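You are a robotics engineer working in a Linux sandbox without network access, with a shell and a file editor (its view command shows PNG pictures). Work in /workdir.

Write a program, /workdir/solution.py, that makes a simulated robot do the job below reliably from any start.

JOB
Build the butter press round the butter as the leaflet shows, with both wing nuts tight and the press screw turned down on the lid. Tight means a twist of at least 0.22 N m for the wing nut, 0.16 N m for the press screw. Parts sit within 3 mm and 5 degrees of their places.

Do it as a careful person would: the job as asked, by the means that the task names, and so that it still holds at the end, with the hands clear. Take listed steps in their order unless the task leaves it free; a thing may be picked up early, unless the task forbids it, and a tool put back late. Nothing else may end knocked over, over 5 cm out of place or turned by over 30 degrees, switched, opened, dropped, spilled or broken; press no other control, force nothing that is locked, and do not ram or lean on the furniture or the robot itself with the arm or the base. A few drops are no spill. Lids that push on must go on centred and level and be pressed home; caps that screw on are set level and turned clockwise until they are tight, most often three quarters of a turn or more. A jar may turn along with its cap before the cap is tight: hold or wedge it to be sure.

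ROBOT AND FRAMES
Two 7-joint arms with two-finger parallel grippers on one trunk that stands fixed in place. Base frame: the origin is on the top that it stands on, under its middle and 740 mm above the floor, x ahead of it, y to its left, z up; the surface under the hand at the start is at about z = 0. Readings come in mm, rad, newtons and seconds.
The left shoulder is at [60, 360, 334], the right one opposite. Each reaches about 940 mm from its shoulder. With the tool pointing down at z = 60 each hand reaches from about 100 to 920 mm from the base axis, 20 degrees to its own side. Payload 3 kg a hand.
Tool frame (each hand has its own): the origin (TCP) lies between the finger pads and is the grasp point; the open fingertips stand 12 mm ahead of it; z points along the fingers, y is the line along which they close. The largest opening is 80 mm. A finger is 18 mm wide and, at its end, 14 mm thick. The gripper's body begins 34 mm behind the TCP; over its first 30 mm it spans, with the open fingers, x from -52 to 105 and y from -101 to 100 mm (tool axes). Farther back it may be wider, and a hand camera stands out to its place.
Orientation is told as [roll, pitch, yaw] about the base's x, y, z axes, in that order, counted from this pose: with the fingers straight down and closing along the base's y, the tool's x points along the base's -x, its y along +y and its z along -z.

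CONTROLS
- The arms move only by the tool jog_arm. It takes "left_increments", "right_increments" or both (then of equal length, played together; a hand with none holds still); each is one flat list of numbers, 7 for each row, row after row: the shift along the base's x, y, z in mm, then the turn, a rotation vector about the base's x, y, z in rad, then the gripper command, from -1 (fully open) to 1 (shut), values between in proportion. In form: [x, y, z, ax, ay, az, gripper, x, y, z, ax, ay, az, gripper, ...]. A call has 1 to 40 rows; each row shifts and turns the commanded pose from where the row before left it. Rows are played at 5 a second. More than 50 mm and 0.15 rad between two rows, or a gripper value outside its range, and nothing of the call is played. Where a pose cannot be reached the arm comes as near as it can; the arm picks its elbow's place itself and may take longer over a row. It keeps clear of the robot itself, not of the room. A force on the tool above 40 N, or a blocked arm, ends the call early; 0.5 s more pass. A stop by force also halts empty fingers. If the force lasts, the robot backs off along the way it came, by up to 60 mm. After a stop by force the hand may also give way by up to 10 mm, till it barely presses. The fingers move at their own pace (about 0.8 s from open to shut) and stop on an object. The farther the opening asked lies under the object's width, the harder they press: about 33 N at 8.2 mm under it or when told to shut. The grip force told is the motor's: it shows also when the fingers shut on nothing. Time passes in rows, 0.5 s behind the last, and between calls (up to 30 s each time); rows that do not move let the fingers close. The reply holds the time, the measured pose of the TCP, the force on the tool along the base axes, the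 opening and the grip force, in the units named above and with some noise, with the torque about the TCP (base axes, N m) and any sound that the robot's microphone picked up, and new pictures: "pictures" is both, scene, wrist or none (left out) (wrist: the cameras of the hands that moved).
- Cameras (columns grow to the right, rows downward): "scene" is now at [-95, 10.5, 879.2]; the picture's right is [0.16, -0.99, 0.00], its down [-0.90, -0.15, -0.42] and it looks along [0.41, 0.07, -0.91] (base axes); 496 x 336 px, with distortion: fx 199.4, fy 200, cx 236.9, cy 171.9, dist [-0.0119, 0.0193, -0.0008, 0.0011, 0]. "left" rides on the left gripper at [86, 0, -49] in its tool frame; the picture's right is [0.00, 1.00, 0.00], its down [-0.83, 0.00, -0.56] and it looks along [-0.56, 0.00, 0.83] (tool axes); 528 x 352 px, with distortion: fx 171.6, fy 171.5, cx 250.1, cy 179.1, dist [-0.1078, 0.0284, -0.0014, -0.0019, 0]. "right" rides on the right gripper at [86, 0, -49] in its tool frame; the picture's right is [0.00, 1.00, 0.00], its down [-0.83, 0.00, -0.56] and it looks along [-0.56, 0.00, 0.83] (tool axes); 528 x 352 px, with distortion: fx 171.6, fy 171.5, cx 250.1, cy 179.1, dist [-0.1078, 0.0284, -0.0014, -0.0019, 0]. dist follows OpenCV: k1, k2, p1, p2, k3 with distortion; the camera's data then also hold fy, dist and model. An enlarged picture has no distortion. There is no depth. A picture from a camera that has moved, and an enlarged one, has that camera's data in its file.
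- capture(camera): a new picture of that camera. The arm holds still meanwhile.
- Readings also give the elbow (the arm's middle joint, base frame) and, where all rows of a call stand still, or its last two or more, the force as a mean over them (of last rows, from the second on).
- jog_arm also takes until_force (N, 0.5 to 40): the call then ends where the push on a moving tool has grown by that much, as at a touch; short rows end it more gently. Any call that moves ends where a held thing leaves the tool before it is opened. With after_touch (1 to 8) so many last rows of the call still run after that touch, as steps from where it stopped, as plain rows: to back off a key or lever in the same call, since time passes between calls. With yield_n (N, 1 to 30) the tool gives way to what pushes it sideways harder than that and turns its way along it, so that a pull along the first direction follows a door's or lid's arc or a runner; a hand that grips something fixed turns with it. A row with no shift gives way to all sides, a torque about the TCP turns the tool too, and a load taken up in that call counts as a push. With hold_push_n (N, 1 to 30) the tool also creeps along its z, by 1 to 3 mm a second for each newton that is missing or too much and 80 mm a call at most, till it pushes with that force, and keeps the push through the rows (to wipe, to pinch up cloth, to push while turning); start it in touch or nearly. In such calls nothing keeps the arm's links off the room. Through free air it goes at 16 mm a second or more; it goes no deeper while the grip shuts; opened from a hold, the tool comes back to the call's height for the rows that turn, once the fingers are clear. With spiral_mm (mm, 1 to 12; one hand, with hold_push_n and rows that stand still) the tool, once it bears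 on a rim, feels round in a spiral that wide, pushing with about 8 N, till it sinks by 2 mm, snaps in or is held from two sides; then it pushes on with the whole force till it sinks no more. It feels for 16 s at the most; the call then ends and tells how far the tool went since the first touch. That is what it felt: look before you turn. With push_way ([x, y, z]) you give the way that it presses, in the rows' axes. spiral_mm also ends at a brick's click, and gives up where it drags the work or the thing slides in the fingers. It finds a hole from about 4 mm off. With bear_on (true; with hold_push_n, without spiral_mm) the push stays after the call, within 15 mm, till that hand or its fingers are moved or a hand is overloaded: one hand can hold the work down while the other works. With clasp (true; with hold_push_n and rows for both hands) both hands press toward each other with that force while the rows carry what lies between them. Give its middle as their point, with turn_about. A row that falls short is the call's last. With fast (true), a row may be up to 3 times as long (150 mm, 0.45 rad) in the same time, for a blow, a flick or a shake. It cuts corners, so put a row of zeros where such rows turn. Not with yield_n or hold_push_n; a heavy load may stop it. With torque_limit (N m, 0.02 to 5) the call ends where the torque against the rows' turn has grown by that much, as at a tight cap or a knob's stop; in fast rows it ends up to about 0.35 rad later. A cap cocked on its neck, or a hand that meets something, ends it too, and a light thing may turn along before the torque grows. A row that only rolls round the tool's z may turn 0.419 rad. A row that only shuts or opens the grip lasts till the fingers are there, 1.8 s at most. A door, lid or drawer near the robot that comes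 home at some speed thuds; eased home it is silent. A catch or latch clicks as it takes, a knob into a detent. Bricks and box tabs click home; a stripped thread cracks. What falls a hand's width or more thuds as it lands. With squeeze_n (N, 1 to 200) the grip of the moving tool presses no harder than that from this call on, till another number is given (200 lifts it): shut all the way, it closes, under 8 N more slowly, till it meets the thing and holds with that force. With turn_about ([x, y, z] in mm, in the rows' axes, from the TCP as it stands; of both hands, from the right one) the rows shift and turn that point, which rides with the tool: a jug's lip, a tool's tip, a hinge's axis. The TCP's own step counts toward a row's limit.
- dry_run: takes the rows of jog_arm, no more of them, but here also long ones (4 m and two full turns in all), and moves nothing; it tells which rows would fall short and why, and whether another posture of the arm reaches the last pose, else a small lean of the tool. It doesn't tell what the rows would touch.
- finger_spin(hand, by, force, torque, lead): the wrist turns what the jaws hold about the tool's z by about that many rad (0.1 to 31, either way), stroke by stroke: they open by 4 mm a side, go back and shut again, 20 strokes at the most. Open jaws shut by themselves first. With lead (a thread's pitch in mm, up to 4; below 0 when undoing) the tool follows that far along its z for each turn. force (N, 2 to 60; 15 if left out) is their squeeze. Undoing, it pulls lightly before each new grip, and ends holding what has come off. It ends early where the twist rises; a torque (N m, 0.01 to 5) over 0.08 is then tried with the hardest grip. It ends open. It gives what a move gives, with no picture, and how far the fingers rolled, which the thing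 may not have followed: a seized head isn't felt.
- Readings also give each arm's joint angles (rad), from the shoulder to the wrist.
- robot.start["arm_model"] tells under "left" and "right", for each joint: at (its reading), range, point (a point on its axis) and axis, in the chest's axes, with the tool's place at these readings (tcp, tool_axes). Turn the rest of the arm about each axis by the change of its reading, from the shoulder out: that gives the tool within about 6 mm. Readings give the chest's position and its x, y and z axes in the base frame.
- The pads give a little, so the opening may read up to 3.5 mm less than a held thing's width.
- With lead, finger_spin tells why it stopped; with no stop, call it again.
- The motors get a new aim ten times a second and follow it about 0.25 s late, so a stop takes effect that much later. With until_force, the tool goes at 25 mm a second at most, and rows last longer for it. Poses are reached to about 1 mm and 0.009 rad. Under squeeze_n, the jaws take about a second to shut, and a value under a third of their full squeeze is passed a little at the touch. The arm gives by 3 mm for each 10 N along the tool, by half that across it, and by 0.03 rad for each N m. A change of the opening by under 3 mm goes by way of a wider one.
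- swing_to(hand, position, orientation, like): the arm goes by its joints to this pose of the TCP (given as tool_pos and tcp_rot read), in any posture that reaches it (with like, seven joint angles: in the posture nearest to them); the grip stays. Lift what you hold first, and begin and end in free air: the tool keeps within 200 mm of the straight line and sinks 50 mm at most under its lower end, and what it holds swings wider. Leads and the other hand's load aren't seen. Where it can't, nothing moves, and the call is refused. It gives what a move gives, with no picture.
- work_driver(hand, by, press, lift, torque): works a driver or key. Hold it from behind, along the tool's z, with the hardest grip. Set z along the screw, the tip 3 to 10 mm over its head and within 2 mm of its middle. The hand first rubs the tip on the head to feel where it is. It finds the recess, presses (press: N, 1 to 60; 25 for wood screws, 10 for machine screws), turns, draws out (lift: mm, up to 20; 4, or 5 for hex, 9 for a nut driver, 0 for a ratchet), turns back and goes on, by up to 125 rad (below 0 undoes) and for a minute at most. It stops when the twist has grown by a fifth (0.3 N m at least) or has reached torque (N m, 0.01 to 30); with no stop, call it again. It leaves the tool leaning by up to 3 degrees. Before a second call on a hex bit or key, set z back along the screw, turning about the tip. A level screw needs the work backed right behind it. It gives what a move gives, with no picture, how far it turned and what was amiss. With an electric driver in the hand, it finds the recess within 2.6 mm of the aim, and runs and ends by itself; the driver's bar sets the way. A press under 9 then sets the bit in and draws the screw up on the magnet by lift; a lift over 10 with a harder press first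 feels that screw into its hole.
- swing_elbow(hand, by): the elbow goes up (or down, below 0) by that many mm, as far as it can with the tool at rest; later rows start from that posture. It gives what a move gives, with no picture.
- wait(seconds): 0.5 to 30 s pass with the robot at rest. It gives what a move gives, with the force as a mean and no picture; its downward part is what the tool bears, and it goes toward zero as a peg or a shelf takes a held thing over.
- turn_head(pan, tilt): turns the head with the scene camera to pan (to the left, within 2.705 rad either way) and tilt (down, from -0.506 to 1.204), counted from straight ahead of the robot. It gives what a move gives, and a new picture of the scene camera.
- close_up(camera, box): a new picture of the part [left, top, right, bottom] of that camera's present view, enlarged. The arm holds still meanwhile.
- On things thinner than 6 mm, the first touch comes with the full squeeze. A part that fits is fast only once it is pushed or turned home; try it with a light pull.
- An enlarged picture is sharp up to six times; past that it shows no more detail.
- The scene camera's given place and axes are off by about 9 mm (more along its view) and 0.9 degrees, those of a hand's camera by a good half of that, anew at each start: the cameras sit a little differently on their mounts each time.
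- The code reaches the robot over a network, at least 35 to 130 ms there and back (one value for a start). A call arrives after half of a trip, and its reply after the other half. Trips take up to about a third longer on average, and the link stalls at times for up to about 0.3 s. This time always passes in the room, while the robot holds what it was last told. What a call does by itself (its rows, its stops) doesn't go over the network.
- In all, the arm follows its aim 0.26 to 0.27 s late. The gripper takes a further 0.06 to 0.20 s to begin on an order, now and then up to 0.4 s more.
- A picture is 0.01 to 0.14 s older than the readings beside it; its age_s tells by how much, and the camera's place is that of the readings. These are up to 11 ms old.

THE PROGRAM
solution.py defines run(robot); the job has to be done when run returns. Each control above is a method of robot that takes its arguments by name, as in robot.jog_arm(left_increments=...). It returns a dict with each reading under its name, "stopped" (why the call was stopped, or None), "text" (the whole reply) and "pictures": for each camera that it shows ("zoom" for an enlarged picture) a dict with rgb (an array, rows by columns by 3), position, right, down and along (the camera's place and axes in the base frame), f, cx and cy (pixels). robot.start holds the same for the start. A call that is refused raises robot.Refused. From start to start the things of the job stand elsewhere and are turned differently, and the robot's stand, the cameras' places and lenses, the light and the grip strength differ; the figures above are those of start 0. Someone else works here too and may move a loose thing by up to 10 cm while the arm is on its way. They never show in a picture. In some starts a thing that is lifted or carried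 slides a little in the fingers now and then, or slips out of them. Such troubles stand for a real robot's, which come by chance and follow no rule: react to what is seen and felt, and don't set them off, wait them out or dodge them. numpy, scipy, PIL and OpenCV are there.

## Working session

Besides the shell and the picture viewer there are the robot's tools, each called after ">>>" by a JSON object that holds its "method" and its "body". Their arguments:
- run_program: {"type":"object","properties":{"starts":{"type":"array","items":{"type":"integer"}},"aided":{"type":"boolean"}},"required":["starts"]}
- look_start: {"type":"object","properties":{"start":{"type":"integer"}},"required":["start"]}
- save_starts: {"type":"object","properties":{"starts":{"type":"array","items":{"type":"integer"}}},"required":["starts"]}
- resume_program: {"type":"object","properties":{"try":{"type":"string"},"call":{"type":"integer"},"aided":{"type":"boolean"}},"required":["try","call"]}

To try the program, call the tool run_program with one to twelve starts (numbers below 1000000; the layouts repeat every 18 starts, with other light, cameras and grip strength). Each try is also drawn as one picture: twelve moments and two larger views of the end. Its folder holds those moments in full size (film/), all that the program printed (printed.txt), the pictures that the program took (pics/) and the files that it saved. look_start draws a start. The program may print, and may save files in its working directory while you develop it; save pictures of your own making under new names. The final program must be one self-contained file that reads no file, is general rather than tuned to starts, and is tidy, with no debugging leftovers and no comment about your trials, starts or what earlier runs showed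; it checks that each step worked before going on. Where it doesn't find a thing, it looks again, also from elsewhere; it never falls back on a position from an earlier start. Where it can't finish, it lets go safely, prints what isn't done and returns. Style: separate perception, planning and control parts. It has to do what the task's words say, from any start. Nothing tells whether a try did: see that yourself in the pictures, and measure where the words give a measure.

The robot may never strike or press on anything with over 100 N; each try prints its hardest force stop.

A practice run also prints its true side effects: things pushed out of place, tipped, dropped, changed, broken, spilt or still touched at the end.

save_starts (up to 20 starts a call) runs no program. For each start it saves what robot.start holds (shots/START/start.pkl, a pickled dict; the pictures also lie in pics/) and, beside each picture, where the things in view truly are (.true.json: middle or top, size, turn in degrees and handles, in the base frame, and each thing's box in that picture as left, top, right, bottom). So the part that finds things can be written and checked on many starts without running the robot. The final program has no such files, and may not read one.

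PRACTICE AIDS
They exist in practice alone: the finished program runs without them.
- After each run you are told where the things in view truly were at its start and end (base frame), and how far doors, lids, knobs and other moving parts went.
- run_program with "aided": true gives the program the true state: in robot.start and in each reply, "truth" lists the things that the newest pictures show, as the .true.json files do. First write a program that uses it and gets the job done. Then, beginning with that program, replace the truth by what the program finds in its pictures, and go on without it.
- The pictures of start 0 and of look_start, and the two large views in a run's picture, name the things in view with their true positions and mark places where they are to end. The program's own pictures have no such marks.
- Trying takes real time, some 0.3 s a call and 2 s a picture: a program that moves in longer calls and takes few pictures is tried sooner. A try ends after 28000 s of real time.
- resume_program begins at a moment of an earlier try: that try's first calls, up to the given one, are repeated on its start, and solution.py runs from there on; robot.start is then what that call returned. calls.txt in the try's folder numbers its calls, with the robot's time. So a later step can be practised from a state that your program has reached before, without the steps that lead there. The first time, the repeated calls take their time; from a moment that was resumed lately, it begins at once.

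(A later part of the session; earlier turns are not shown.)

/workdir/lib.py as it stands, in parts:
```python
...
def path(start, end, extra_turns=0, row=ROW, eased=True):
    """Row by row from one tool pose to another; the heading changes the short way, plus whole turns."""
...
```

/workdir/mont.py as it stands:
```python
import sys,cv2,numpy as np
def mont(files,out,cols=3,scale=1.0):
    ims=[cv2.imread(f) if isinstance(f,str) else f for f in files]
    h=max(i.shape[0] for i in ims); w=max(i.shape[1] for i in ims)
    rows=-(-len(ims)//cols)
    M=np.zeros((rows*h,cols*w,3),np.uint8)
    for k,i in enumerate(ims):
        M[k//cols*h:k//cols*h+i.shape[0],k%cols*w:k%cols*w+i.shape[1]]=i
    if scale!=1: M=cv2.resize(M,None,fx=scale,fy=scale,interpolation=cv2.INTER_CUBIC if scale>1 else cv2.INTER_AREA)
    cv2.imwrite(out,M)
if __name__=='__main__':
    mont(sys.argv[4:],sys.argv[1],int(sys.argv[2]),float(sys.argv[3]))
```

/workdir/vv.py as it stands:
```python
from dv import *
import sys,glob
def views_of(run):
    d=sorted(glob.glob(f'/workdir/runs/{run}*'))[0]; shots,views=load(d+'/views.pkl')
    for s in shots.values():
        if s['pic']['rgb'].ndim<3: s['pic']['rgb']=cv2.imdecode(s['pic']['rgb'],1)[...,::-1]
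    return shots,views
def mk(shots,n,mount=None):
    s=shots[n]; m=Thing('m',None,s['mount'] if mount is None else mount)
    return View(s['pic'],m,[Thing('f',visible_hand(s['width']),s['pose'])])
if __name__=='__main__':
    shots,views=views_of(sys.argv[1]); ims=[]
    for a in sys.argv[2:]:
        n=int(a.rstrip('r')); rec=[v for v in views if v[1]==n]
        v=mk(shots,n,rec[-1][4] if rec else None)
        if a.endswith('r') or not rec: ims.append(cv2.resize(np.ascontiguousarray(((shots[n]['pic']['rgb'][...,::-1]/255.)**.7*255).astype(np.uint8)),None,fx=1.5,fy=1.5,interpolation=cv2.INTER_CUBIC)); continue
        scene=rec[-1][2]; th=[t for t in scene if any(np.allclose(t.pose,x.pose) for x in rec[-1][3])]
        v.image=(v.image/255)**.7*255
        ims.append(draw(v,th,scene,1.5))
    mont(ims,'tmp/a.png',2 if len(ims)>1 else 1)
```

```bash
cd /workdir && cat > tmp/m.py <<'E'
from dv import *
from vv import views_of
shots,views=views_of('039_start159'); s2,_=views_of('039_start141')
print([k for k in shots if k<50],[k for k in s2 if k<50])
ims=[]
for S in shots,s2:
    for k in [k for k in S if 25<k<39]:
        print(k,S[k]['pic']['position'],S[k]['pic']['rgb'].shape)
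        ims.append(np.ascontiguousarray(S[k]['pic']['rgb'][...,::-1]))
mont(ims,'tmp/a.png',3)
E
PYTHONPATH=. ./py tmp/m.py; cat runs/039_start159/calls.txt | sed -n 22,40p | cut -c1-200
```

```text
22 47.9 s close_up
23 53.2 s jog_arm
24 53.3 s close_up
25 55.9 s jog_arm
26 57.6 s swing_to
27 58.5 s jog_arm
28 58.6 s close_up
29 61.0 s swing_to
30 62.7 s jog_arm
31 62.8 s close_up
32 65.4 s swing_to
33 67.8 s swing_to
34 70.8 s swing_to
35 73.1 s swing_to
36 73.9 s jog_arm
37 74.0 s close_up
38 80.6 s swing_to
39 81.4 s jog_arm
40 81.5 s close_upTraceback (most recent call last):
  File "/workdir/tmp/m.py", line 1, in <module>
    from dv import *
  File "/workdir/dv.py", line 1, in <module>
    from lib import *
  File "/workdir/lib.py", line 14, in <module>
    import cv2
ModuleNotFoundError: No module named 'cv2'
```

```bash
cd /workdir && cat py; cp tmp/m.py m.py; ./py m.py
```

```text
#!/bin/bash
cd /workdir; PYTHONPATH=/workdir:$PYTHONPATH OMP_NUM_THREADS=1 exec python "$@"
[7, 9, 11, 20, 22, 24, 28, 31, 37, 40, 43, 46, 49] [7, 9, 11, 20, 22, 24, 28, 31, 37]
28 [399.1  59.9 439.5] (354, 528, 3)
31 [ 399.  -240.7  439.6] (354, 528, 3)
37 [398.8 359.8 440. ] (354, 528, 3)
28 [399.4  58.7 439.7] (354, 528, 3)
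31 [ 400.  -240.2  440.1] (354, 528, 3)
37 [399.1 360.1 439.4] (354, 528, 3)
```

View /workdir/tmp/a.png

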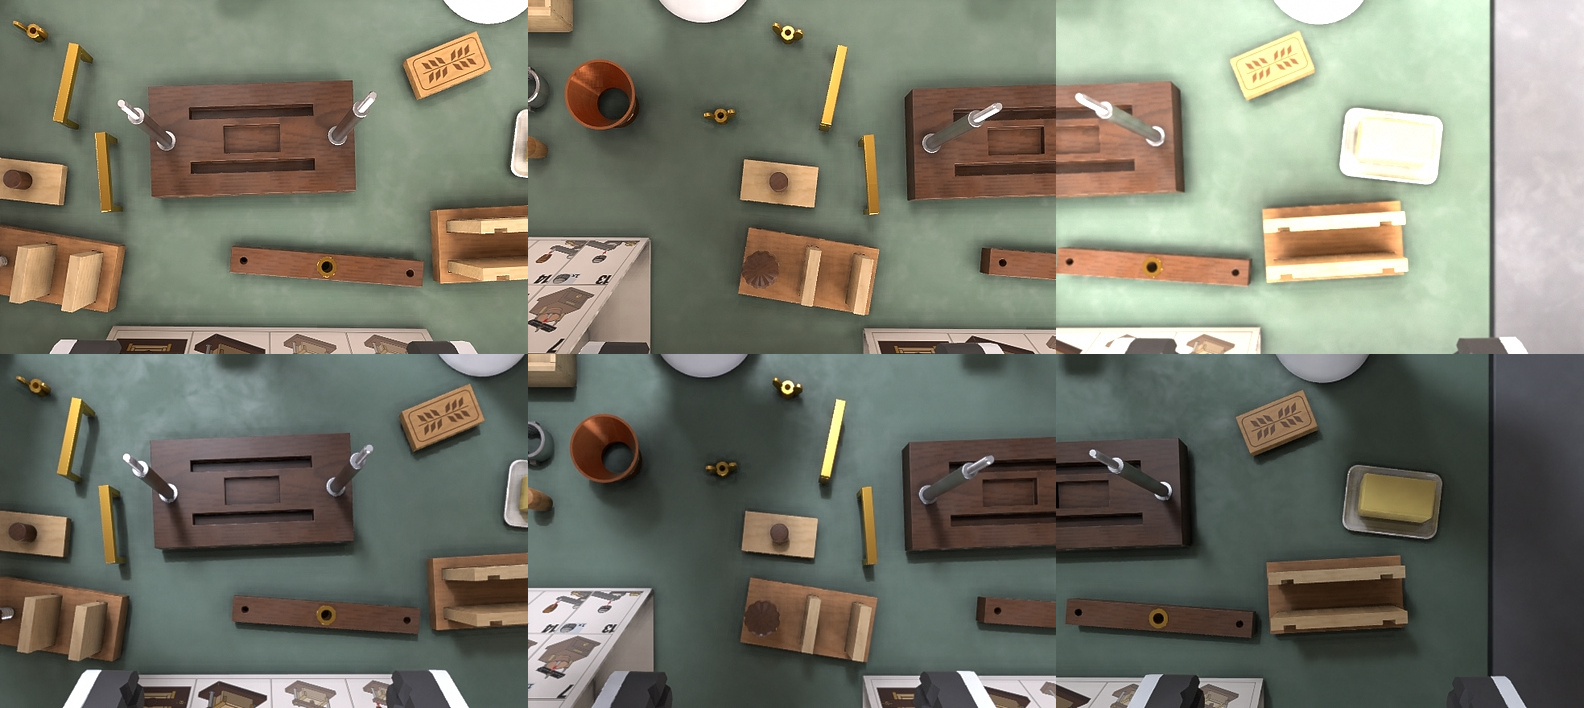

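>>> {"method": "save_starts", "body": {"starts": [2000,2001,2002,2003,2004,2005,2006,2007,2008,2009,2010,2011,2012,2013,2014,2015,2016,2017,2018,2019]}}

```text
shots/2000: start.pkl, pics/000_scene.true.json, pics/000_right.true.json, pics/000_left.true.json
shots/2001: start.pkl, pics/000_scene.true.json, pics/000_right.true.json, pics/000_left.true.json
shots/2002: start.pkl, pics/000_scene.true.json, pics/000_right.true.json, pics/000_left.true.json
shots/2003: start.pkl, pics/000_scene.true.json, pics/000_right.true.json, pics/000_left.true.json
shots/2004: start.pkl, pics/000_scene.true.json, pics/000_right.true.json, pics/000_left.true.json
shots/2005: start.pkl, pics/000_scene.true.json, pics/000_right.true.json, pics/000_left.true.json
shots/2006: start.pkl, pics/000_scene.true.json, pics/000_right.true.json, pics/000_left.true.json
shots/2007: start.pkl, pics/000_scene.true.json, pics/000_right.true.json, pics/000_left.true.json
shots/2008: start.pkl, pics/000_scene.true.json, pics/000_right.true.json, pics/000_left.true.json
shots/2009: start.pkl, pics/000_scene.true.json, pics/000_right.true.json, pics/000_left.true.json
shots/2010: start.pkl, pics/000_scene.true.json, pics/000_right.true.json, pics/000_left.true.json
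shots/2011: start.pkl, pics/000_scene.true.json, pics/000_right.true.json, pics/000_left.true.json
shots/2012: start.pkl, pics/000_scene.true.json, pics/000_right.true.json, pics/000_left.true.json
shots/2013: start.pkl, pics/000_scene.true.json, pics/000_right.true.json, pics/000_left.true.json
shots/2014: start.pkl, pics/000_scene.true.json, pics/000_right.true.json, pics/000_left.true.json
shots/2015: start.pkl, pics/000_scene.true.json, pics/000_right.true.json, pics/000_left.true.json
shots/2016: start.pkl, pics/000_scene.true.json, pics/000_right.true.json, pics/000_left.true.json
shots/2017: start.pkl, pics/000_scene.true.json, pics/000_right.true.json, pics/000_left.true.json
shots/2018: start.pkl, pics/000_scene.true.json, pics/000_right.true.json, pics/000_left.true.json
shots/2019: start.pkl, pics/000_scene.true.json, pics/000_right.true.json, pics/000_left.true.json
```

```bash
cd /workdir; ls shots | wc -l; ls shots | tr '\n' ' '; cat src/b_kit.py | sed -n 1,190p
```

```text
38
0 1 10 11 12 13 14 15 16 17 2 2000 2001 2002 2003 2004 2005 2006 2007 2008 2009 2010 2011 2012 2013 2014 2015 2016 2017 2018 2019 3 4 5 6 7 8 9 

# ======================================================================================
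# The kit. A part's origin is the middle of its underside; the board's x is its long axis.
# ======================================================================================

TOP = 28.0                      # height of the board's top
RIM = TOP + 64.0                # height of the mould's rim
SHOULDER, STUD = 126.0, 158.0   # heights of the posts' shoulders and of their threaded tips
POST = 108.0                    # from the board's middle to a post

# Colours as redness, blueness and brightness against the mat (logarithms), and their spreads.
MAT = (0.01, 0.0, -0.1), (0.045, 0.06, 0.6)
DARK_WOOD = (0.41, -0.08, -0.40), (0.12, 0.12, 0.45)
BROWN_WOOD = (0.47, -0.28, -0.25), (0.10, 0.12, 0.60)
AMBER_WOOD = (0.40, -0.28, 0.15), (0.10, 0.12, 0.40)
PALE_WOOD = (0.30, -0.17, 0.33), (0.10, 0.12, 0.35)
YELLOW = (0.23, -0.39, 0.52), (0.12, 0.15, 0.35)
CHINA = (0.19, -0.03, 0.25), (0.08, 0.12, 0.40)
BRASS = (0.35, -0.65, 0.10), (0.22, 0.33, 1.00)
STEEL = (0.14, 0.07, 0.10), (0.06, 0.07, 0.50)
WHITE = (0.16, 0.07, 0.50), (0.09, 0.10, 0.40)


@dataclass(eq=False)
class Kind:
    """A sort of thing as it stands on the table."""
    shape: Shape
    foot: float                 # height of its underside
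    patches: list               # colour, x values, y values and height of spots on its upper faces
    period: float = np.pi       # the turn after which it looks the same; 0 if it is round
    holder: str = ""            # what it comes standing in
    sockets: tuple = ()         # and where in that
    faintest: float = 0.45      # the least that its edges agree with a close view of it
    trim: tuple = ()            # its other colours

    @property
    def colours(self):
        return [colour for colour, *_ in self.patches] + list(self.trim)


@dataclass(eq=False)
class Thing:
    name: str
    shape: Shape
    pose: np.ndarray = field(default_factory=shift)
    kind: Kind = None

    def centre(self):
        return apply(self.pose, self.shape.centre())

    def surroundings(self, margin):
        """The corners of a box that leaves a margin round it."""
        corners = self.shape.corners()
        return apply(self.pose, corners + margin * np.sign(corners - self.shape.centre()) * [1, 1, 0.2])

    def bottom(self):
        """The height of its lowest point."""
        return apply(self.pose, self.shape.points)[:, 2].min()

    def at(self, pose):
        return Thing(self.name, self.shape, pose, self.kind)


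def board_shape():
    shape = Shape().box(span(130), span(70), (0, TOP)).rectangle(span(35.7), span(17.6), TOP)
    for sign in (-1, 1):
        shape.rectangle(span(78.75), (sign * 26.9, sign * 42.1), TOP)
        shape.cylinder(sign * POST, 0, 12, (TOP, TOP + 3), rims=[TOP + 3])
        shape.cylinder(sign * POST, 0, 8, (TOP + 3, SHOULDER), rims=[SHOULDER])
        shape.cylinder(sign * POST, 0, 4, (SHOULDER, STUD))
    return shape


def side_shape():
    """The grooves face the side's +y."""
    shape = Shape().solid(span(78), (-7, 2), (0, 74)).solid(span(78), span(7), (0, 10))
    for x in (-78, -63.5), span(49.5), (63.5, 78):
        shape.solid(x, (0, 7), (0, 74))
    half = [(78, -7), (78, 7), (63.5, 7), (63.5, 2), (49.5, 2), (49.5, 7)]
    outline = half + [(-x, y) for x, y in half[::-1]]
    for x, y in itertools.product(span(78), span(7)):
        shape.line((x, y, 2), (x, y, 74))
    for sign in (-1, 1):
        shape.chain([(sign * x, 7, z) for x, z in ((49.5, 74), (49.5, 10), (63.5, 10), (63.5, 74))])
    return shape.loop([(x, y, 74) for x, y in outline]).rectangle(span(78), span(6.5), 0.1)


def clamp_shape():
    shape = Shape().solid(span(6.5), span(49.25), (28.5, 36)).rectangle(span(6.5), span(49.25), 36)
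    for y in (-49.25, -42), (42, 49.25):
        shape.solid(span(6.5), y, (0, 36)).rectangle(span(5.5), y, 0.1)
    for x in span(6.5):
        shape.chain([(x, -42, 2), (x, -42, 28.5), (x, 42, 28.5), (x, 42, 2)])
        for y in span(49.25):
            shape.line((x, y, 2), (x, y, 36))
    return shape


def crossbar_shape():
    shape = Shape().box(span(125), span(17), (0, 20)).circle(0, 0, 22, 12).circle(0, 0, 22, 7)
    return shape.circle(-POST, 0, 20, 4.7).circle(POST, 0, 20, 4.7)


def nut_shape():
    shape = Shape().cylinder(0, 0, 8.7, (0, 12.8), rims=[0.3, 12.5]).circle(0, 0, 12.8, 4.1)
    wing = (8, 13.5), (12, 21.8), (16.5, 22.6), (20, 20.5), (21, 13), (14, 2.2), (9, 2.2)
    for sign in (-1, 1):
        shape.solid((sign * 8, sign * 15), span(2), (3, 14)).solid((sign * 12, sign * 20), span(2), (12, 22))
        for y in span(2):
            shape.chain([(sign * x, y, z) for x, z in wing])
    return shape


def screw_shape():
    shape = Shape().cylinder(0, 0, 3.8, (0, 16), rims=[0.5]).cylinder(0, 0, 6.2, (16, 52.5))
    return shape.cylinder(0, 0, 20.5, (52.5, 69.5), rims=[52.5, 69.5])


def plate_shape():
    shape = Shape().box(span(49), span(26.5), (6, 18)).solid(span(35), span(17), (0, 6))
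    for sign in (-1, 1):        # the border of its pattern
        shape.line((-37, sign * 21.5, 18), (37, sign * 21.5, 18)).line((sign * 44, -14, 18), (sign * 44, 14, 18))
    return shape.rectangle(span(34.5), span(16.5), 0.1)


def butter_shape():
    shape = Shape().solid(span(45), span(23), (0, 39)).rectangle(span(45.2), span(23.2), 39.2)
    for corner in itertools.product(span(45.2), span(23.2)):
        shape.line((*corner, 2), (*corner, 38))
    return shape.rectangle(span(45.2), span(23.2), 0.8)


def dish_shape():
    shape = Shape().solid(span(62), span(42), (0, 3.5))
    for sign in (-1, 1):
        shape.solid(span(62), (sign * 39, sign * 43), (0, 9)).line((-52, sign * 44.5, 9), (52, sign * 44.5, 9))
        shape.solid((sign * 59, sign * 63), span(42), (0, 9)).line((sign * 64.5, -32, 9), (sign * 64.5, 32, 9))
    return shape


KINDS = {
    "board": Kind(board_shape(), 0, [(DARK_WOOD, (-120, -60, 0, 60, 120), (-56, 56), TOP)], trim=[STEEL]),
    "crossbar": Kind(crossbar_shape(), 0, [(DARK_WOOD, (-90, -60, -30, 30, 60, 90), (0,), 20)], trim=[BRASS]),
    "rack": Kind(Shape().box(span(90), span(48), (0, 18)), 0, [(BROWN_WOOD, (-84, 84), (-42, 0, 42), 18)]),
    "side": Kind(side_shape(), 8, [(PALE_WOOD, (-70, -35, 0, 35, 70), (0,), 74)], 2 * np.pi, "rack", [(0, 26)]),
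    "block": Kind(Shape().box(span(85), span(43), (0, 24)), 0, [(BROWN_WOOD, (-78, -30, 28, 78), (-37, 37), 24)]),
    "end": Kind(Shape().box(span(6.5), span(32), (0, 64), chamfer=2), 8,
                [(PALE_WOOD, (0,), (-24, -8, 8, 24), 64)], np.pi, "block", [(-60, 0), (0, 0)]),
    "screw": Kind(screw_shape(), 8, [(DARK_WOOD, (-11, 0, 11), (-11, 0, 11), 72)], 0, "block", [(57.5, 0)],
                  faintest=0.3, trim=[STEEL]),
    "dish": Kind(dish_shape(), 0, [(CHINA, (-58, 58), (-38, 0, 38), 7)]),
    "butter": Kind(butter_shape(), 4, [(YELLOW, (-38, 0, 38), (-17, 17), 40)], np.pi, "dish", [(0, 0)]),
    "lid": Kind(Shape().box(span(49), span(26.5), (0, 14), chamfer=2).cylinder(0, 0, 12, (14, 34), rims=[34]), 0,
                [(PALE_WOOD, (-40, 40), (-18, 18), 14), (DARK_WOOD, (-5, 5), (-5, 5), 34)]),
    "plate": Kind(plate_shape(), 0, [(AMBER_WOOD, (-40, 0, 40), (-18, 0, 18), 18)]),
    "clamp": Kind(clamp_shape(), 0, [(BRASS, (0,), (-40, -20, 0, 20, 40), 36)]),
    "nut": Kind(nut_shape(), 0, [(BRASS, (0,), (-6, 6), 13), (BRASS, (-17, 17), (0,), 22),
                                 (BRASS, (-11, 11), (0,), 17)]),
}
LEAFLET_LEAN = 0.46
CLUTTER_HEIGHT = 100.0


def finger_shape(opening):
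    shape = Shape()
    for sign in (-1, 1):
        for x, y, z in (9.5, (0, 14.5), (-8, 12)), (11, (7, 22), (-19, -8)), (13, (10, 27), (-34, -19)):
            shape.solid(span(x), sign * (opening / 2 + np.array(y)), z)
    return shape


HAND_BODY = (Shape().solid(span(22), span(101), (-50, -34)).solid(span(32), span(101), (-100, -50))
             .solid((-52, 0), span(15), (-76, -44))             # the plug
             .solid((0, 105), span(16), (-80, -34))             # the camera and its bracket
             .solid(span(50), span(50), (-290, -100))           # the wrist
             .solid(span(37), (-94, 0), (-160, -102)))          # and its handle
FOREARM = Shape().solid(span(52), (-55, 130), (-260, 52))
HAND_OUTLINE = [(105, 0, -50), (-52, 0, -60)] + [(x, y, -60) for x in span(28) for y in (-101, -55, 55, 101)]


def visible_hand(opening):
    """What the hand's camera sees of its own hand."""
    return finger_shape(opening + 0.6).solid(span(23), span(101), (-70, -35))


def hand_shape(opening):
    shape = finger_shape(opening)
    shape.boxes += HAND_BODY.boxes
    return shape
```

```bash
cd /workdir && cat > m.py <<'E'
from dv import *
import glob,re,os
from PIL import Image
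rows={}
for d in sorted(glob.glob('runs/*_start*'))+sorted(glob.glob('shots/*')):
    s=int(re.findall(r'(\d+)$',d)[0])
    if not os.path.exists(d+'/pics/000_left.png') or s in rows: continue
    r=[]
    for c in 'left','right':
        im=np.array(Image.open(f'{d}/pics/000_{c}.png').convert('RGB')).astype(float)
        lg=np.log(im+8); red=lg[...,0]-lg[...,1]; m=(red<np.percentile(red,25))
        r+= [np.median(im[m][:,1]), np.percentile(im[m][:,1],90),100*(im.min(2)>245).mean(),100*(im.max(2)>250).mean()]
    rows[s]=r
print(len(rows))
o=sorted(rows,key=lambda s:-rows[s][1])
for s in o[:14]+o[-6:]: print(s,np.round(rows[s],1))
print()
o=sorted(rows,key=lambda s:-rows[s][5])
for s in o[:8]+o[-5:]: print(s,np.round(rows[s],1))
E
./py m.py; cat runs/039_start159/pics/000_left.json; cat runs/039_start159/pics/056_zoom.json
```

```text
64
159 [207.  236.   28.6  40.1  81.  142.    0.    0. ]
133 [ 98.  213.    0.4   0.5  66.   79.    0.    0. ]
0 [ 78. 203.   0.   0.  59.  90.   0.   0.]
17 [ 92.  200.    0.    0.4  84.  112.    0.    0.2]
10 [1.02e+02 1.72e+02 1.00e-01 4.00e-01 7.30e+01 1.53e+02 0.00e+00 0.00e+00]
2010 [ 85. 157.   0.   0.  69.  96.   0.   0.]
1 [112.  146.    1.1   2.   79.  107.    0.    0. ]
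2007 [1.150e+02 1.405e+02 1.000e-01 1.000e-01 9.400e+01 1.460e+02 0.000e+00
 3.000e-01]
144 [ 72. 140.   0.   0.  78. 103.   0.   0.]
130 [7.20e+01 1.38e+02 0.00e+00 0.00e+00 7.70e+01 9.80e+01 0.00e+00 1.00e-01]
150 [114.  138.    0.    0.2  87.  134.    0.    0. ]
141 [ 78. 136.   0.   0.  72. 102.   0.   0.]
136 [106. 135.   0.   0.  76. 104.   0.   0.]
2004 [117.  134.    0.    0.2  90.  164.    0.    0. ]
2001 [ 70.   84.    0.    0.7  77.  149.    0.    0. ]
132 [75. 83.  0.  0. 65. 75.  0.  0.]
126 [ 74.  82.   0.   0.  61. 133.   0.   0.]
151 [73. 82.  1.  1. 63. 84.  0.  0.]
2013 [6.40e+01 8.10e+01 0.00e+00 0.00e+00 9.90e+01 1.18e+02 0.00e+00 1.00e-01]
161 [71. 79.  0.  0. 79. 92.  0.  0.]

14 [ 93.  116.    0.    1.9  83.  164.    0.    0. ]
2004 [117.  134.    0.    0.2  90.  164.    0.    0. ]
2019 [ 77.   98.    0.    0.   92.  164.    0.    7.1]
2016 [9.10e+01 1.14e+02 0.00e+00 0.00e+00 9.10e+01 1.55e+02 0.00e+00 1.00e-01]
10 [1.02e+02 1.72e+02 1.00e-01 4.00e-01 7.30e+01 1.53e+02 0.00e+00 0.00e+00]
2001 [ 70.   84.    0.    0.7  77.  149.    0.    0. ]
157 [8.10e+01 1.29e+02 1.00e-01 2.00e-01 6.90e+01 1.47e+02 0.00e+00 0.00e+00]
2007 [1.150e+02 1.405e+02 1.000e-01 1.000e-01 9.400e+01 1.460e+02 0.000e+00
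 3.000e-01]
21 [73.  99.   0.   0.1 68.  81.   0.   0. ]
9 [81. 92.  0.  0. 64. 79.  0.  0.]
133 [ 98.  213.    0.4   0.5  66.   79.    0.    0. ]
2018 [78.  87.   0.3  0.5 67.  77.   0.   0. ]
132 [75. 83.  0.  0. 65. 75.  0.  0.]
{"position": [461.0, 304.6, 391.3], "right": [-0.0011, 1.0, 0.0003], "down": [0.8266, 0.0006, 0.5627], "along": [0.5627, 0.0009, -0.8266], "f": 171.6, "cx": 250.1, "cy": 179.1, "fy": 171.5, "dist": [-0.1078, 0.0284, -0.0014, -0.0019, 0], "model": "radial", "age_s": 0.032}{"position": [352.9, 101.3, 413.1], "right": [-0.8075, -0.5899, -0.0007], "down": [-0.4965, 0.6791, 0.5406], "along": [-0.3184, 0.4369, -0.8413], "f": 607.5, "cx": 257.9, "cy": 189.9, "age_s": 0.03}
```

```bash
cd /workdir && cat > m.py <<'E'
from dv import *
import glob
ims=[]
for d in '039_start159','039_start141','037_start133':
    for c in 'left','right','scene':
        im=cv2.imread(f'runs/{d}/pics/000_{c}.png'); ims.append(cv2.resize(im,(528,352)))
mont(ims,'tmp/a.png',3)
E
./py m.py
```

```text
(no output)
```

View /workdir/tmp/a.png

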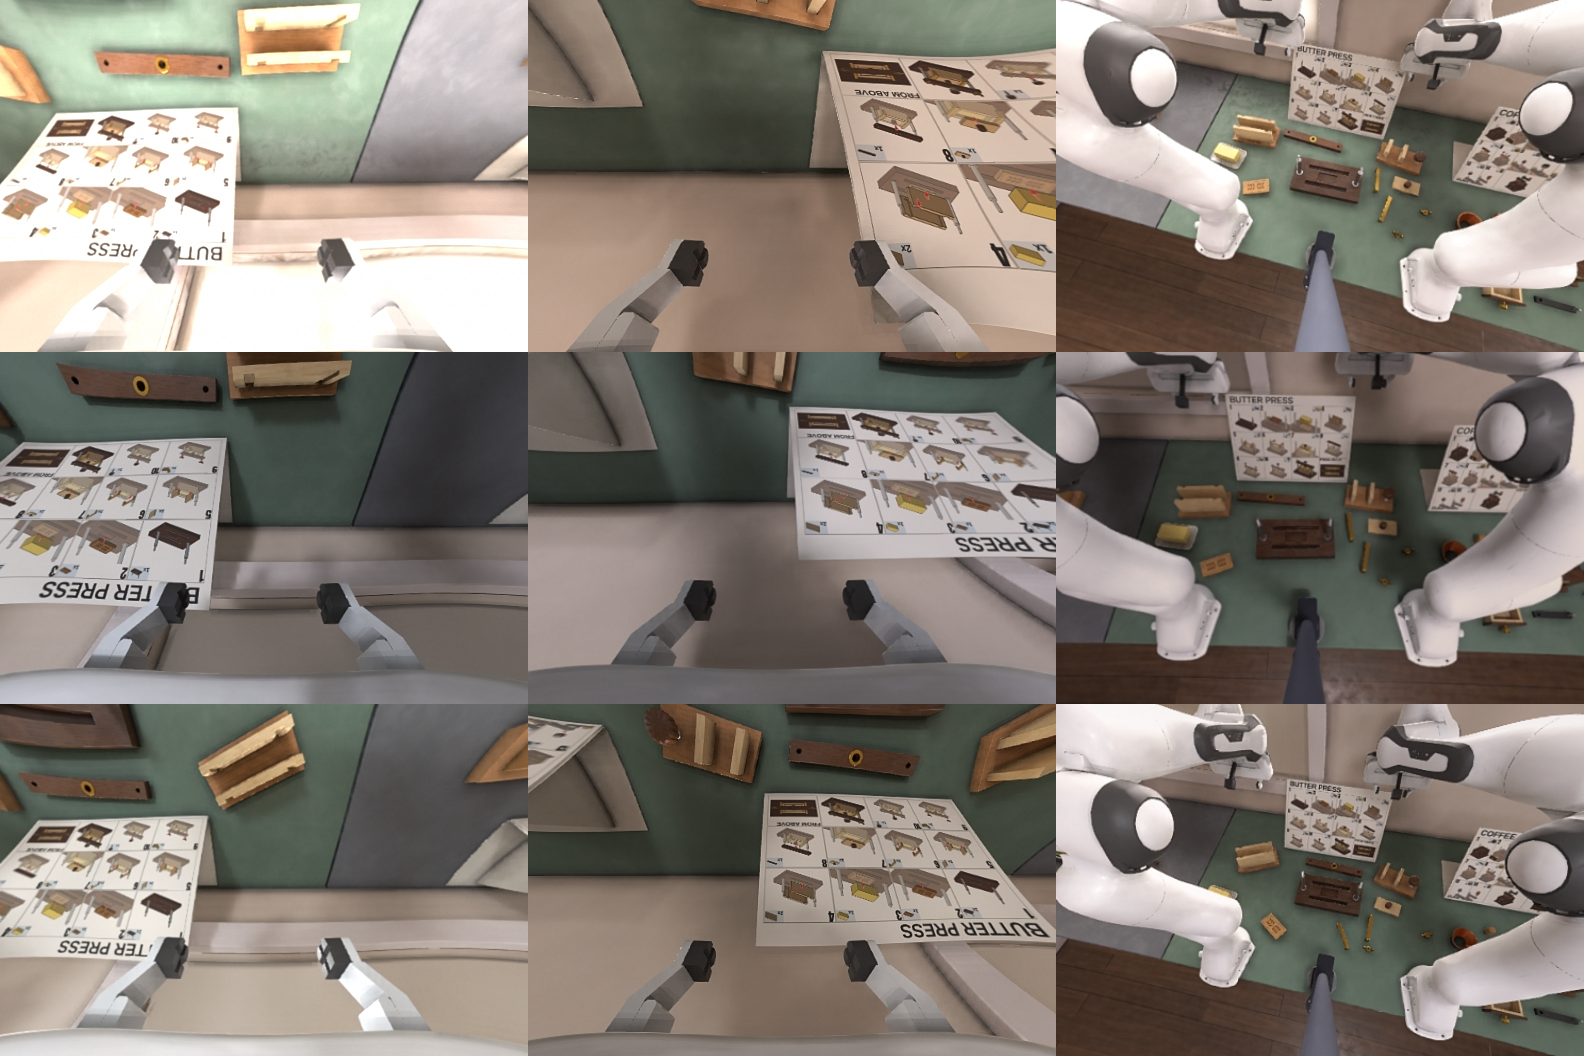

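```bash
cd /workdir && ./lg 039_start144 440 9999 210 ' turn | refine | lifted' | head -90
```

```text
 483  970.8 stop stopped in row 3 (left hand): the torque grew by the amount asked; the commanded pose is now the measured one [273.8 -43.0 163.3] [-0.20 0.40 -0.20] [0.01 0 -0.08]
 508 1002.4 verify 0.79 [-0.52 -0.15 -0.34] v508 <nut [273.3 -42.5 145.7] 101.5 err [0.32 -0.52 -0.34] 0.5 t0>
 515 1020.0 plan nut right carry 2.04 [0 0 19.3] 0.75 0.12 [283.0 12.9] 
 517 1024.0 close look 0.81 [-0.05 0.52] <nut [167.9 -254.7 -0] 109.6 err [0.94 0.32 -0] -0.4 t0> v517
 520 1029.0 gripped 0 [-0.56 0.02 -0.24]
 520 1029.0 TROUBLE the fingers did not get the nut [[168.5 -254.7 19.5]]
 547 1082.5 locate 0.28 0.71 <nut [168.4 -313.6 -0.82] 134.1 err [0.43 0.44 -0.82] 0.1 t0> [0 0 1] v541 v544 v547
 549 1090.0 dry right hand would fall short: row 10, 11 (row 10: the arm would meet the robot's body; short by 21.0 mm and 0.0 rad; another posture of the arm reaches the last pose)
 549 1090.0   no nut right 3.4 [0 0 19.1] 0.85 0.07
 551 1094.8 dry right hand would fall short: row 10, 11, 12 (row 10: the arm would meet the robot's body; short by 28.0 mm and 0.0 rad; another posture of the arm reaches the last pose)
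 551 1094.8   no nut right 5.4 [0 0 20.0] 0.80 0
 551 1094.8 TROUBLE no hand can bring the nut to its place [[379.8 -313.9 330.1]]
 568 1135.5 dry right hand would fall short: row 10, 11 (row 10: the arm would meet the robot's body; short by 23.0 mm and 0.0 rad; another posture of the arm reaches the last pose)
 568 1135.5   no nut right 3.4 [0 0 19.1] 0.85 0.07
 570 1139.3 dry right hand would fall short: row 10, 11, 12, 13 (row 10: the arm would meet the robot's body; short by 28.0 mm and 0.0 rad; another posture of the arm reaches the last pose)
 570 1139.3   no nut right 5.3 [0 0 20.0] 0.80 0
 570 1139.3 TROUBLE no hand can bring the nut to its place [[380.0 -314.3 330.2]]
 587 1176.8 dry right hand would fall short: row 10, 11 (row 10: the arm would meet the robot's body; short by 22.0 mm and 0.0 rad; another posture of the arm reaches the last pose)
 587 1176.8   no nut right 3.3 [0 0 19.1] 0.85 0.07
 589 1181.7 dry right hand would fall short: row 10, 11, 12, 13 (row 10: the arm would meet the robot's body; short by 28.0 mm and 0.0 rad; another posture of the arm reaches the last pose)
 589 1181.7   no nut right 5.3 [0 0 20.0] 0.80 0
 589 1181.7 TROUBLE no hand can bring the nut to its place [[379.9 -314.0 329.9]]
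 606 1219.7 dry right hand would fall short: row 10, 11 (row 10: the arm would meet the robot's body; short by 23.0 mm and 0.0 rad; another posture of the arm reaches the last pose)
 606 1219.7   no nut right 3.4 [0 0 19.1] 0.85 0.07
 608 1224.2 dry right hand would fall short: row 10, 11, 12, 13 (row 10: the arm would meet the robot's body; short by 28.0 mm and 0.0 rad; another posture of the arm reaches the last pose)
 608 1224.2   no nut right 5.2 [0 0 20.0] 0.80 0
 614 1246.5 plan nut left pinchcarry 24.6 [0 0 24.0] 0.80 0.20 [300.1 115.5] [0 0 1]
 616 1250.2 close look 0.86 [-0.85 0.91] <nut [168.0 -313.4 -0] 134.2 err [0.03 0.55 -0] 0.2 t0> v616
 619 1254.4 gripped 0.30 [-15.6 -15.2 -21.8]
 619 1254.4 TROUBLE the fingers did not get the nut [[183.6 -298.2 45.8]]
 654 1323.5 locate 0.29 0.71 <nut [168.3 -313.6 -0.94] -45.9 err [0.23 0.34 -0.94] 0.1 t0> [0 0.01 1] v648 v651 v654
 656 1330.9 dry right hand would fall short: row 10, 11 (row 10: the arm would meet the robot's body; short by 22.0 mm and 0.0 rad; another posture of the arm reaches the last pose)
 656 1330.9   no nut right 3.4 [0 0 19.1] 0.85 0.07
 658 1335.4 dry right hand would fall short: row 10, 11, 12 (row 10: the arm would meet the robot's body; short by 29.0 mm and 0.0 rad; another posture of the arm reaches the last pose)
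 658 1335.4   no nut right 5.5 [0 0 20.0] 0.80 0
 658 1335.4 TROUBLE no hand can bring the nut to its place [[380.0 -314.1 329.9]]
 675 1376.3 dry right hand would fall short: row 10, 11, 12 (row 10: the arm would meet the robot's body; short by 24.0 mm and 0.0 rad; another posture of the arm reaches the last pose)
 675 1376.3   no nut right 3.4 [0 0 19.1] 0.85 0.07
 677 1381.8 dry right hand would fall short: row 10, 11, 12, 13 (row 10: the arm would meet the robot's body; short by 28.0 mm and 0.0 rad; another posture of the arm reaches the last pose)
 677 1381.8   no nut right 5.2 [0 0 20.0] 0.80 0
 677 1381.8 TROUBLE no hand can bring the nut to its place [[380.1 -314.1 330.3]]
<run_path>.Trouble: no hand can bring the nut to its place
 679 1395.9 END 1577.9 137.6
```

```bash
cd /workdir && cat src/d_planning.py | sed -n 1,330p
```

```text
# ======================================================================================
# Planning
# ======================================================================================

READY_HEIGHT = 330.0    # an empty hand swings from place to place at this height
LOOK_HEIGHT = 70.0      # the hand looks at a part from this far above its grasp
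HOVER_HEIGHT = 9.0      # and at the seat with the part this far above all that it could touch
RELEASE_GAP = 7.0       # how much wider than a part the fingers open to let it go
TURNING_OPENING = 56.0  # they open this far to pass round a wing nut or the knob
EASY, FAIR, DESPERATE = 6, 12, 25       # costs of plans
ROW = 40.0, 0.13        # the longest shift and turn of one row
WORK_AREA = (100, 565), (-420, 540)     # where parts may be set down
MOULD = Shape().solid(span(80), span(50), (TOP, RIM + 20))
TRUNK = Thing("trunk", Shape().cylinder(0, 0, 40, (0, 900))
              .cylinder(60, 360, 52, (0, 420)).cylinder(60, -360, 52, (0, 420)))
WALL = Thing("wall", Shape().solid((700, 900), span(1500), (0, 900)))       # behind the leaflets
TABLE = Thing("table", Shape().solid(span(2000), span(2000), (-100, 0)))
ARM_FEET = Thing("feet", Shape().solid((-100, 140), (260, 460), (0, 60)).solid((-100, 140), (-460, -260), (0, 60)))


def raised(pose, height):
    return shift(z=height) @ pose


@dataclass(eq=False)
class Grip:
    """A way to hold a part, or to set the fingertips on top of it in order to drag it along."""
    width: float            # its thickness between the pads
    depth: float            # how far it must rise from where it stands, and the fingers over it
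    grasps: list            # tool poses in its frame, each with a cost
    gap: float = 16         # how much wider than the part the fingers open to take it
    drags: bool = False
    slants: bool = False    # whether the fingers come and go along their own length instead of plumb

    @property
    def opening(self):
        return min(self.width + self.gap, 80)

    def best_grasps(self):
        cheapest = min(cost for cost, _ in self.grasps)
        return [grasp for cost, grasp in self.grasps if cost < cheapest + 0.01][:4]

    def backed(self, pose):
        """Where the fingers are clear of a part that they take or leave in this pose."""
        return pose @ shift(z=-self.depth) if self.slants else raised(pose, self.depth)


def from_above(floor, headings, offsets=(0,), tilts=(0,)):
    """Grasps on an upright part, with the fingertips down to floor; upright and central ones cost least.

    At a heading of zero the fingers close along the part's y.
    """
    return [(abs(offset - 8 * tilt) / 12 + 3 * abs(tilt),
             turn(z=yaw) @ shift(offset, 0, floor + 12 * np.cos(tilt) + 9.5 * abs(np.sin(tilt))) @ turn(y=tilt) @ DOWN)
            for yaw, offset, tilt in itertools.product(headings, offsets, tilts)]


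@dataclass(eq=False)
class Step:
    """One step of the leaflet: where its parts go on the board, and how they are handled."""
    name: str
    seats: list
    entry: float            # how far over its seat the part comes clear
    grip: Grip
    aside: tuple = None     # the grips for moving it to a handier spot first
    rests: tuple = ()       # such spots on the press, each with a cost, if the table will not do
    squeeze: float = 200
    push: float = 12
    edge_on: bool = False   # whether the hand's own camera sees too little of the held part to measure a slide
    lead_in: float = None   # how far over its seat it meets what guides it, if that is less than entry
    thread: float = 0       # how far over its seat a threaded part comes to rest when it is set on
    pitch: float = 0
    torque: float = 0       # what it is tightened to

    def __post_init__(self):
        self.lead_in = self.lead_in or self.entry
        self.aside = (self.grip,) if self.aside is None else self.aside


ALONG, ACROSS, AROUND = (0, np.pi), span(np.pi / 2), tuple(np.arange(12) * np.pi / 6)
ASKEW = tuple(yaw + off for off in (0, -0.45, 0.45) for yaw in ALONG)
TILTS = 0, 0.15, 0.3, 0.45, 0.6, 0.75, 0.85
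BAR_GRIP = Grip(34, 18, from_above(8.5, ALONG, range(-75, 76, 15), (0, 0.25, 0.5)), gap=9)
STRAIGHTENING_GRIP = Grip(14, 18, from_above(64.5, ALONG, (-25, 0, 25), TILTS[:4]), gap=30, drags=True)
STEPS = {step.name: step for step in [
    Step("plate", [shift(z=TOP - 6)], 6, Grip(53, 15, from_above(8.5, ALONG, (-20, -10, 0, 10, 20), TILTS[:5])), push=8,
         aside=(Grip(14, 10, from_above(18, AROUND, (0, -14), (0, -0.15, -0.3)), gap=0, drags=True),
                Grip(53, 18, from_above(4, ALONG, (-20, 0, 20), TILTS[:4])))),
    Step("butter", [shift(z=TOP + 12)], 2, Grip(48, 30, from_above(14, ALONG, (-20, -10, 0, 10), TILTS[:5])),
         aside=(Grip(48, 30, from_above(14, ALONG, (-10, 0, 10, 16, 22, 30), TILTS)),), squeeze=14, push=3,
         rests=[(abs(wrap(2 * yaw)) / 2 + abs(x) / 25, shift(x, 0, TOP + 12) @ turn(z=yaw))
                for x in (-25, 0, 25) for yaw in AROUND]),
    Step("side", [shift(0, -34.5, TOP - 10), shift(0, 34.5, TOP - 10) @ turn(z=np.pi)], 64,
         Grip(14, 18, from_above(64.5, ALONG, (0,), TILTS[:4])), edge_on=True, lead_in=10),
    Step("end", [shift(x, 0, TOP) for x in span(56.5)], 64,
         Grip(13, 22, from_above(54.5, ACROSS, (0, 5, 10, 15, 20), TILTS[2:5])), edge_on=True),
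    Step("clamp", [shift(x, 0, RIM - 29) for x in span(70.5)], 29,
         Grip(13, 12, from_above(29.8, ACROSS, (15, 20, 25, 30, 35), TILTS[:5])), edge_on=True,
         aside=(Grip(13, 14, from_above(28, ACROSS, (-20, 0, 20, 40), TILTS[:6])),)),
    Step("lid", [shift(z=RIM - 12)], 14, Grip(24, 22, from_above(16, AROUND, (0,), TILTS[:4])), push=6,
         aside=(Grip(24, 22, from_above(16, AROUND, (0,), TILTS[:6])),)),
    Step("crossbar", [shift(z=SHOULDER)], 32, BAR_GRIP, edge_on=True,
         aside=(Grip(24, 10, from_above(20, ACROSS, (0,), (0, -0.1)), gap=10, drags=True), BAR_GRIP)),
    Step("nut", [shift(x, 0, SHOULDER + 20) for x in span(POST)], 12, Grip(17, 25, from_above(1.5, ALONG)),
         aside=(Grip(17, 25, from_above(1.5, ASKEW, (0,), TILTS)), Grip(41, 22, from_above(4, ACROSS, (0,), TILTS))),
         rests=[(0, shift(x, 0, SHOULDER + 20) @ turn(z=yaw)) for x in span(52) for yaw in AROUND],
         push=4, thread=7.5, pitch=1.25, torque=0.32),
    Step("screw", [shift(z=RIM + 22)], 36, Grip(40.5, 22, from_above(53, AROUND[::3])), aside=(),
         push=4, thread=17, pitch=4, torque=0.26),
]}

# Where a part that lies anyhow can be pinched: boxes in its frame, and the axes along which the fingers close on them.
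HOLDS = {
    "plate": [(span(49), span(26.5), (6, 18), "yz"), (span(35), span(17), (0, 18), "z")],
    "butter": [(span(42), span(24), (4, 36), "y"), (span(42), span(20), (0, 40), "z")],
    "side": [(span(78), span(7), (0, 74), "yz")],
    "end": [(span(6.5), span(32), (0, 64), "xyz")],
    "clamp": [(span(6.5), span(49), (28.5, 36), "xz")],
    "lid": [(span(49), span(26.5), (0, 14), "yz")],
    "crossbar": [(span(125), span(17), (0, 20), "yz")],
    "nut": [(span(20.5), span(2), (10, 20), "x"), (span(4), span(8.5), (0, 13), "y")],
    "screw": [(span(20.25), span(5), (54, 68), "x"), (span(5), span(20.25), (54, 68), "y")],
}


def camera_over(target, distance, yaw, pitch, camera):
    """The tool pose from which a hand's camera, whose pose in the tool is given, looks at a point."""
    pose = turn(z=yaw) @ turn(y=pitch) @ DOWN
    return shift(*(target - apply(pose @ camera, [0, 0, distance]))) @ pose


def hand_heading(tool):
    return float(np.arctan2(-tool[0, 1], tool[1, 1]))


def path(start, end, extra_turns=0, row=ROW, eased=True):
    """Row by row from one tool pose to another; the heading changes the short way, plus whole turns."""
    spin = wrap(hand_heading(end) - hand_heading(start)) + 2 * np.pi * extra_turns
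    tip = rotation_vector(inverse(turn(z=spin) @ start) @ end)
    way = end[:3, 3] - start[:3, 3]
    length = max(norm(way) / row[0], (np.hypot(spin, norm(tip)) + abs(tip[2])) / row[1], 1e-3)
    shares = np.linspace(0, 1, int(np.ceil(length * (1.57 if eased else 1))) + 1)[1:]
    poses = []
    for share in (1 - np.cos(np.pi * shares)) / 2 if eased else shares:
        poses.append(turn(z=share * spin) @ start @ turn(*share * tip))
        poses[-1][:3, 3] = start[:3, 3] + share * way
    return poses


def stroke(start, axis, angle, drop=0.0, row=0.13):
    """Row by row a turn about an upright axis through a point, sinking evenly by drop."""
    shares = np.linspace(0, 1, int(np.ceil(abs(angle) / row)) + 1)[1:]
    return [raised(turn_about(axis, share * angle) @ start, -share * drop) for share in shares]


class Obstacles:
    """Things as oriented boxes, to measure how far something keeps from them."""

    def __init__(self, things):
        self.kit = [thing for thing in things if thing is not TRUNK]
        boxes = [thing.shape.hull_boxes() for thing in things]
        self.centres = np.vstack([apply(thing.pose, box.mean(1)) for thing, box in zip(things, boxes)])
        self.halves = np.vstack([(box[:, 1] - box[:, 0]) / 2 for box in boxes])
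        self.axes = np.vstack([[thing.pose[:3, :3].T] * len(box) for thing, box in zip(things, boxes)])
        self.extents = (self.halves[:, None] @ np.abs(self.axes))[:, 0]

    def clearance(self, shape, pose, enough=30.0):
        """A lower bound on the gap, by separating axes, up to what is enough; below zero they overlap."""
        boxes, own = shape.hull_boxes(), pose[:3, :3].T
        middles, halves = apply(pose, boxes.sum(1) / 2), (boxes[:, 1] - boxes[:, 0]) / 2
        apart = np.abs(middles - self.centres[:, None]) - halves @ np.abs(own) - self.extents[:, None]
        near = (apart < enough).all(2).any(1)
        if not near.any():
            return enough
        axes = self.axes[near]
        crossed = cross(own[None, :, None], axes[:, None]).reshape(-1, 9, 3)
        ways = unit(np.concatenate([np.broadcast_to(own, axes.shape), axes, crossed], axis=1))
        apart = np.abs(ways @ middles.T - ways @ self.centres[near, :, None]) - np.abs(ways @ own.T) @ halves.T
        apart -= np.abs(ways @ axes.transpose(0, 2, 1)) @ self.halves[near, :, None]
        return min(float(np.where(np.abs(ways).sum(2, keepdims=True) > 0.5, apart, -np.inf).max(1).min()), enough)


def is_clear(poses, loads, obstacles, gap=14):
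    """loads are the shapes that move with the tool, each with its pose in the tool's frame."""
    return all(obstacles.clearance(shape, pose @ place, gap + 1) > gap for pose in poses for shape, place in loads)


@dataclass
class Route:
    """Tool poses row by row, the joint angles at their end, and the least room that the joints had."""
    poses: list
    joints: np.ndarray
    room: float = np.inf


class Arm:
    """The kinematics of one arm."""

    ROOM = 0.1          # how far, in rad, moves should keep from the joints' ends
    STRETCHED = 0.55    # joint 4 when the arm is as good as straight
    WRIST = 210, 88     # from the TCP back to the last link, and from there across to the wrist
    FOLDED = 240        # the wrist keeps this far from the shoulder where it has the choice

    def __init__(self, model, chest):
        self.zero, self.limits = np.array(model["at"]), np.array(model["range"], float)
        self.limits[3, 0] = self.STRETCHED
        self.points, self.axes = np.array(model["point"]) + chest, unit(np.array(model["axis"]))
        self.tool = shift(*np.add(model["tcp"], chest))
        self.tool[:3, :3] = Rotation.from_matrix(np.transpose(model["tool_axes"])).as_matrix()
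        self.neighbour = self.points[0] * [1, -1, 1]        # the other shoulder
        self.descents = {}

    def chain(self, joints):
        """The tool's pose, and a point and the direction of each joint's axis."""
        links = np.tile(np.eye(4), (7, 1, 1))
        links[:, :3, :3] = Rotation.from_rotvec(self.axes * (joints - self.zero)[:, None]).as_matrix()
        links[:, :3, 3] = self.points - np.einsum("kij,kj->ki", links[:, :3, :3], self.points)
        links = np.array(list(itertools.accumulate(links, np.matmul)))
        points = np.einsum("kij,kj->ki", links[:, :3, :3], self.points) + links[:, :3, 3]
        return links[-1] @ self.tool, points, np.einsum("kij,kj->ki", links[:, :3, :3], self.axes)

    def forward(self, joints):
        """The tool's pose, and its Jacobian."""
        pose, points, axes = self.chain(joints)
        return pose, np.hstack([cross(axes, pose[:3, 3] - points), axes]).T

    def forearm(self, joints):
        """The pose at the wrist whose y is the axis of joint 6 and whose z points along the forearm."""
        _, points, axes = self.chain(joints)
        pose, along = shift(*points[5]), axes[4] * np.sign(axes[4] @ (points[5] - points[3]))
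        pose[:3, :3] = np.transpose([np.cross(axes[5], along), axes[5], along])
        return pose

    def follow(self, route, poses):
        """The route carried on through these poses with the least joint motion; joints rest at their ends."""
        joints, room, weights = route.joints, route.room, np.array([1, 1, 1, 300, 300, 300])
        for target in poses + poses[-1:]:
            pose, jacobian = self.forward(joints)
            jacobian, error = jacobian * weights[:, None], difference(pose, target) * weights
            step, free = np.zeros(7), np.ones(7, bool)
            for _ in range(2):
                part = jacobian * free
                wish = joints + step + part.T @ np.linalg.solve(part @ part.T + 25 * np.eye(6), error - jacobian @ step)
                step, free = wish.clip(*self.limits.T) - joints, wish == wish.clip(*self.limits.T)
                if free.all():
                    break
            joints = joints + step
            room = min(room, (np.abs(self.limits.T - joints).min(0) * [1, 1, 1, 2, 1, 1, 0.6]).min())
            if norm(error - jacobian @ step) > 3 or np.abs(step).max() > 0.6:
                return Route(route.poses + poses, joints, -1)
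        return Route(route.poses + poses, joints, room)

    def posture(self, pose):
        """A route that consists of this pose alone, reached with the elbow straight up."""
        way = pose[:3, 3] - self.points[0]
        joints = np.array([self.axes[0, 2] * np.arctan2(way[1], way[0]), 0, 0, 1.9, 0, 1.2, 0])
        spin = np.sign(self.axes[6, 2]) * (hand_heading(pose) - hand_heading(self.forward(joints)[0]))
        joints[6] = self.limits[6].mean() + wrap(spin - self.limits[6].mean())
        route = self.follow(Route([], joints), path(self.forward(joints)[0], pose, row=(70, 0.3), eased=False))
        return Route([pose], route.joints, route.room)

    def fold(self, pose):
        """How far the wrist is from the shoulder."""
        way = apply(inverse(pose), self.points[0]) + [0, 0, self.WRIST[0]]
        return np.hypot(way[2], np.hypot(*way[:2]) - self.WRIST[1])

    def berth(self, pose):
        """How much nearer the hand may come to the other arm's column, which is wider at the top."""
        gap = np.linalg.norm(apply(pose, HAND_OUTLINE)[:, :2] - self.neighbour[:2], axis=1).min()
        return gap - np.interp(pose[2, 3], (40, 110, 210), (104, 128, 150))

    def outward(self, pose, least=FOLDED):
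        """The pose moved, if need be, till the arm need not fold too much and keeps clear of the other."""
        for _ in range(8):
            lack, source = max((least - self.fold(pose), self.points[0]), (-self.berth(pose), self.neighbour),
                               key=lambda pair: pair[0])
            if lack < 0.3:
                break
            pose = shift(*lack * unit((pose[:3, 3] - source) * [1, 1, 0])) @ pose
        return pose

    def leg(self, start, end, extra_turns=0):
        """A path that bends round the shoulder where the straight one would come too near it."""
        least, poses = min(self.FOLDED, self.fold(start), self.fold(end)), [start]
        for pose in path(start, end, extra_turns):
            bent = self.outward(pose, least)
            too_far = norm(bent[:3, 3] - poses[-1][:3, 3]) > ROW[0] + 5
            poses += path(poses[-1], bent, eased=False) if too_far else [bent]
        return poses[1:]

    def through(self, route, waypoints):
        """The route carried on through waypoints, turning whichever way round the wrist can."""
        for end in waypoints:
            start = route.poses[-1]
            if route.room < 0 or np.abs(start - end).max() < 1e-4:
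                continue
            options = [self.follow(route, self.leg(start, end))]
            wrist = options[0].joints[6] - self.limits[6].mean()
            if abs(wrist) > np.ptp(self.limits[6]) / 2 - 3 * self.ROOM:
                options.append(self.follow(route, self.leg(start, end, -np.sign(wrist * self.axes[6, 2]))))
            route = max(options, key=lambda option: option.room)
        return route

    def over(self, pose, height):
        return self.outward(raised(pose, height - pose[2, 3]))

    def ready(self, pose):
        """High above a pose, but well in front of the trunk and the shoulders."""
        return self.over(shift(max(380 - pose[0, 3], 0)) @ pose, READY_HEIGHT)

    def round_shoulder(self, start, end):
        """The stops that divide a wide swing round the shoulder into short ones."""
        shoulder = self.points[0] * [1, 1, 0]
        first, last = (np.arctan2(pose[1, 3] - shoulder[1], pose[0, 3] - shoulder[0]) for pose in (start, end))
        ways = np.linspace(first, last, int(abs(last - first) / 1.3) + 2)[1:-1]
        return [shift(*shoulder) @ turn(z=way) @ shift(480, 0, 420) @ DOWN for way in ways]

    def way_down(self, pose, backed):
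        """Waypoints from the ready pose: above all things, where the hand looks, and straight from backed to the pose."""
        look = self.over(backed, max(pose[2, 3] + LOOK_HEIGHT, backed[2, 3]))
        return [self.over(backed, max(look[2, 3], 210)), look, backed, pose]

    def leeway(self, pose, backed):
        """A quick test: by how much the pose is neither too near a shoulder nor too far from its own."""
        return min(735 - self.fold(pose), self.fold(backed) - 195, 1.5 * self.berth(backed))

    def can_pose(self, pose, obstacles):
```

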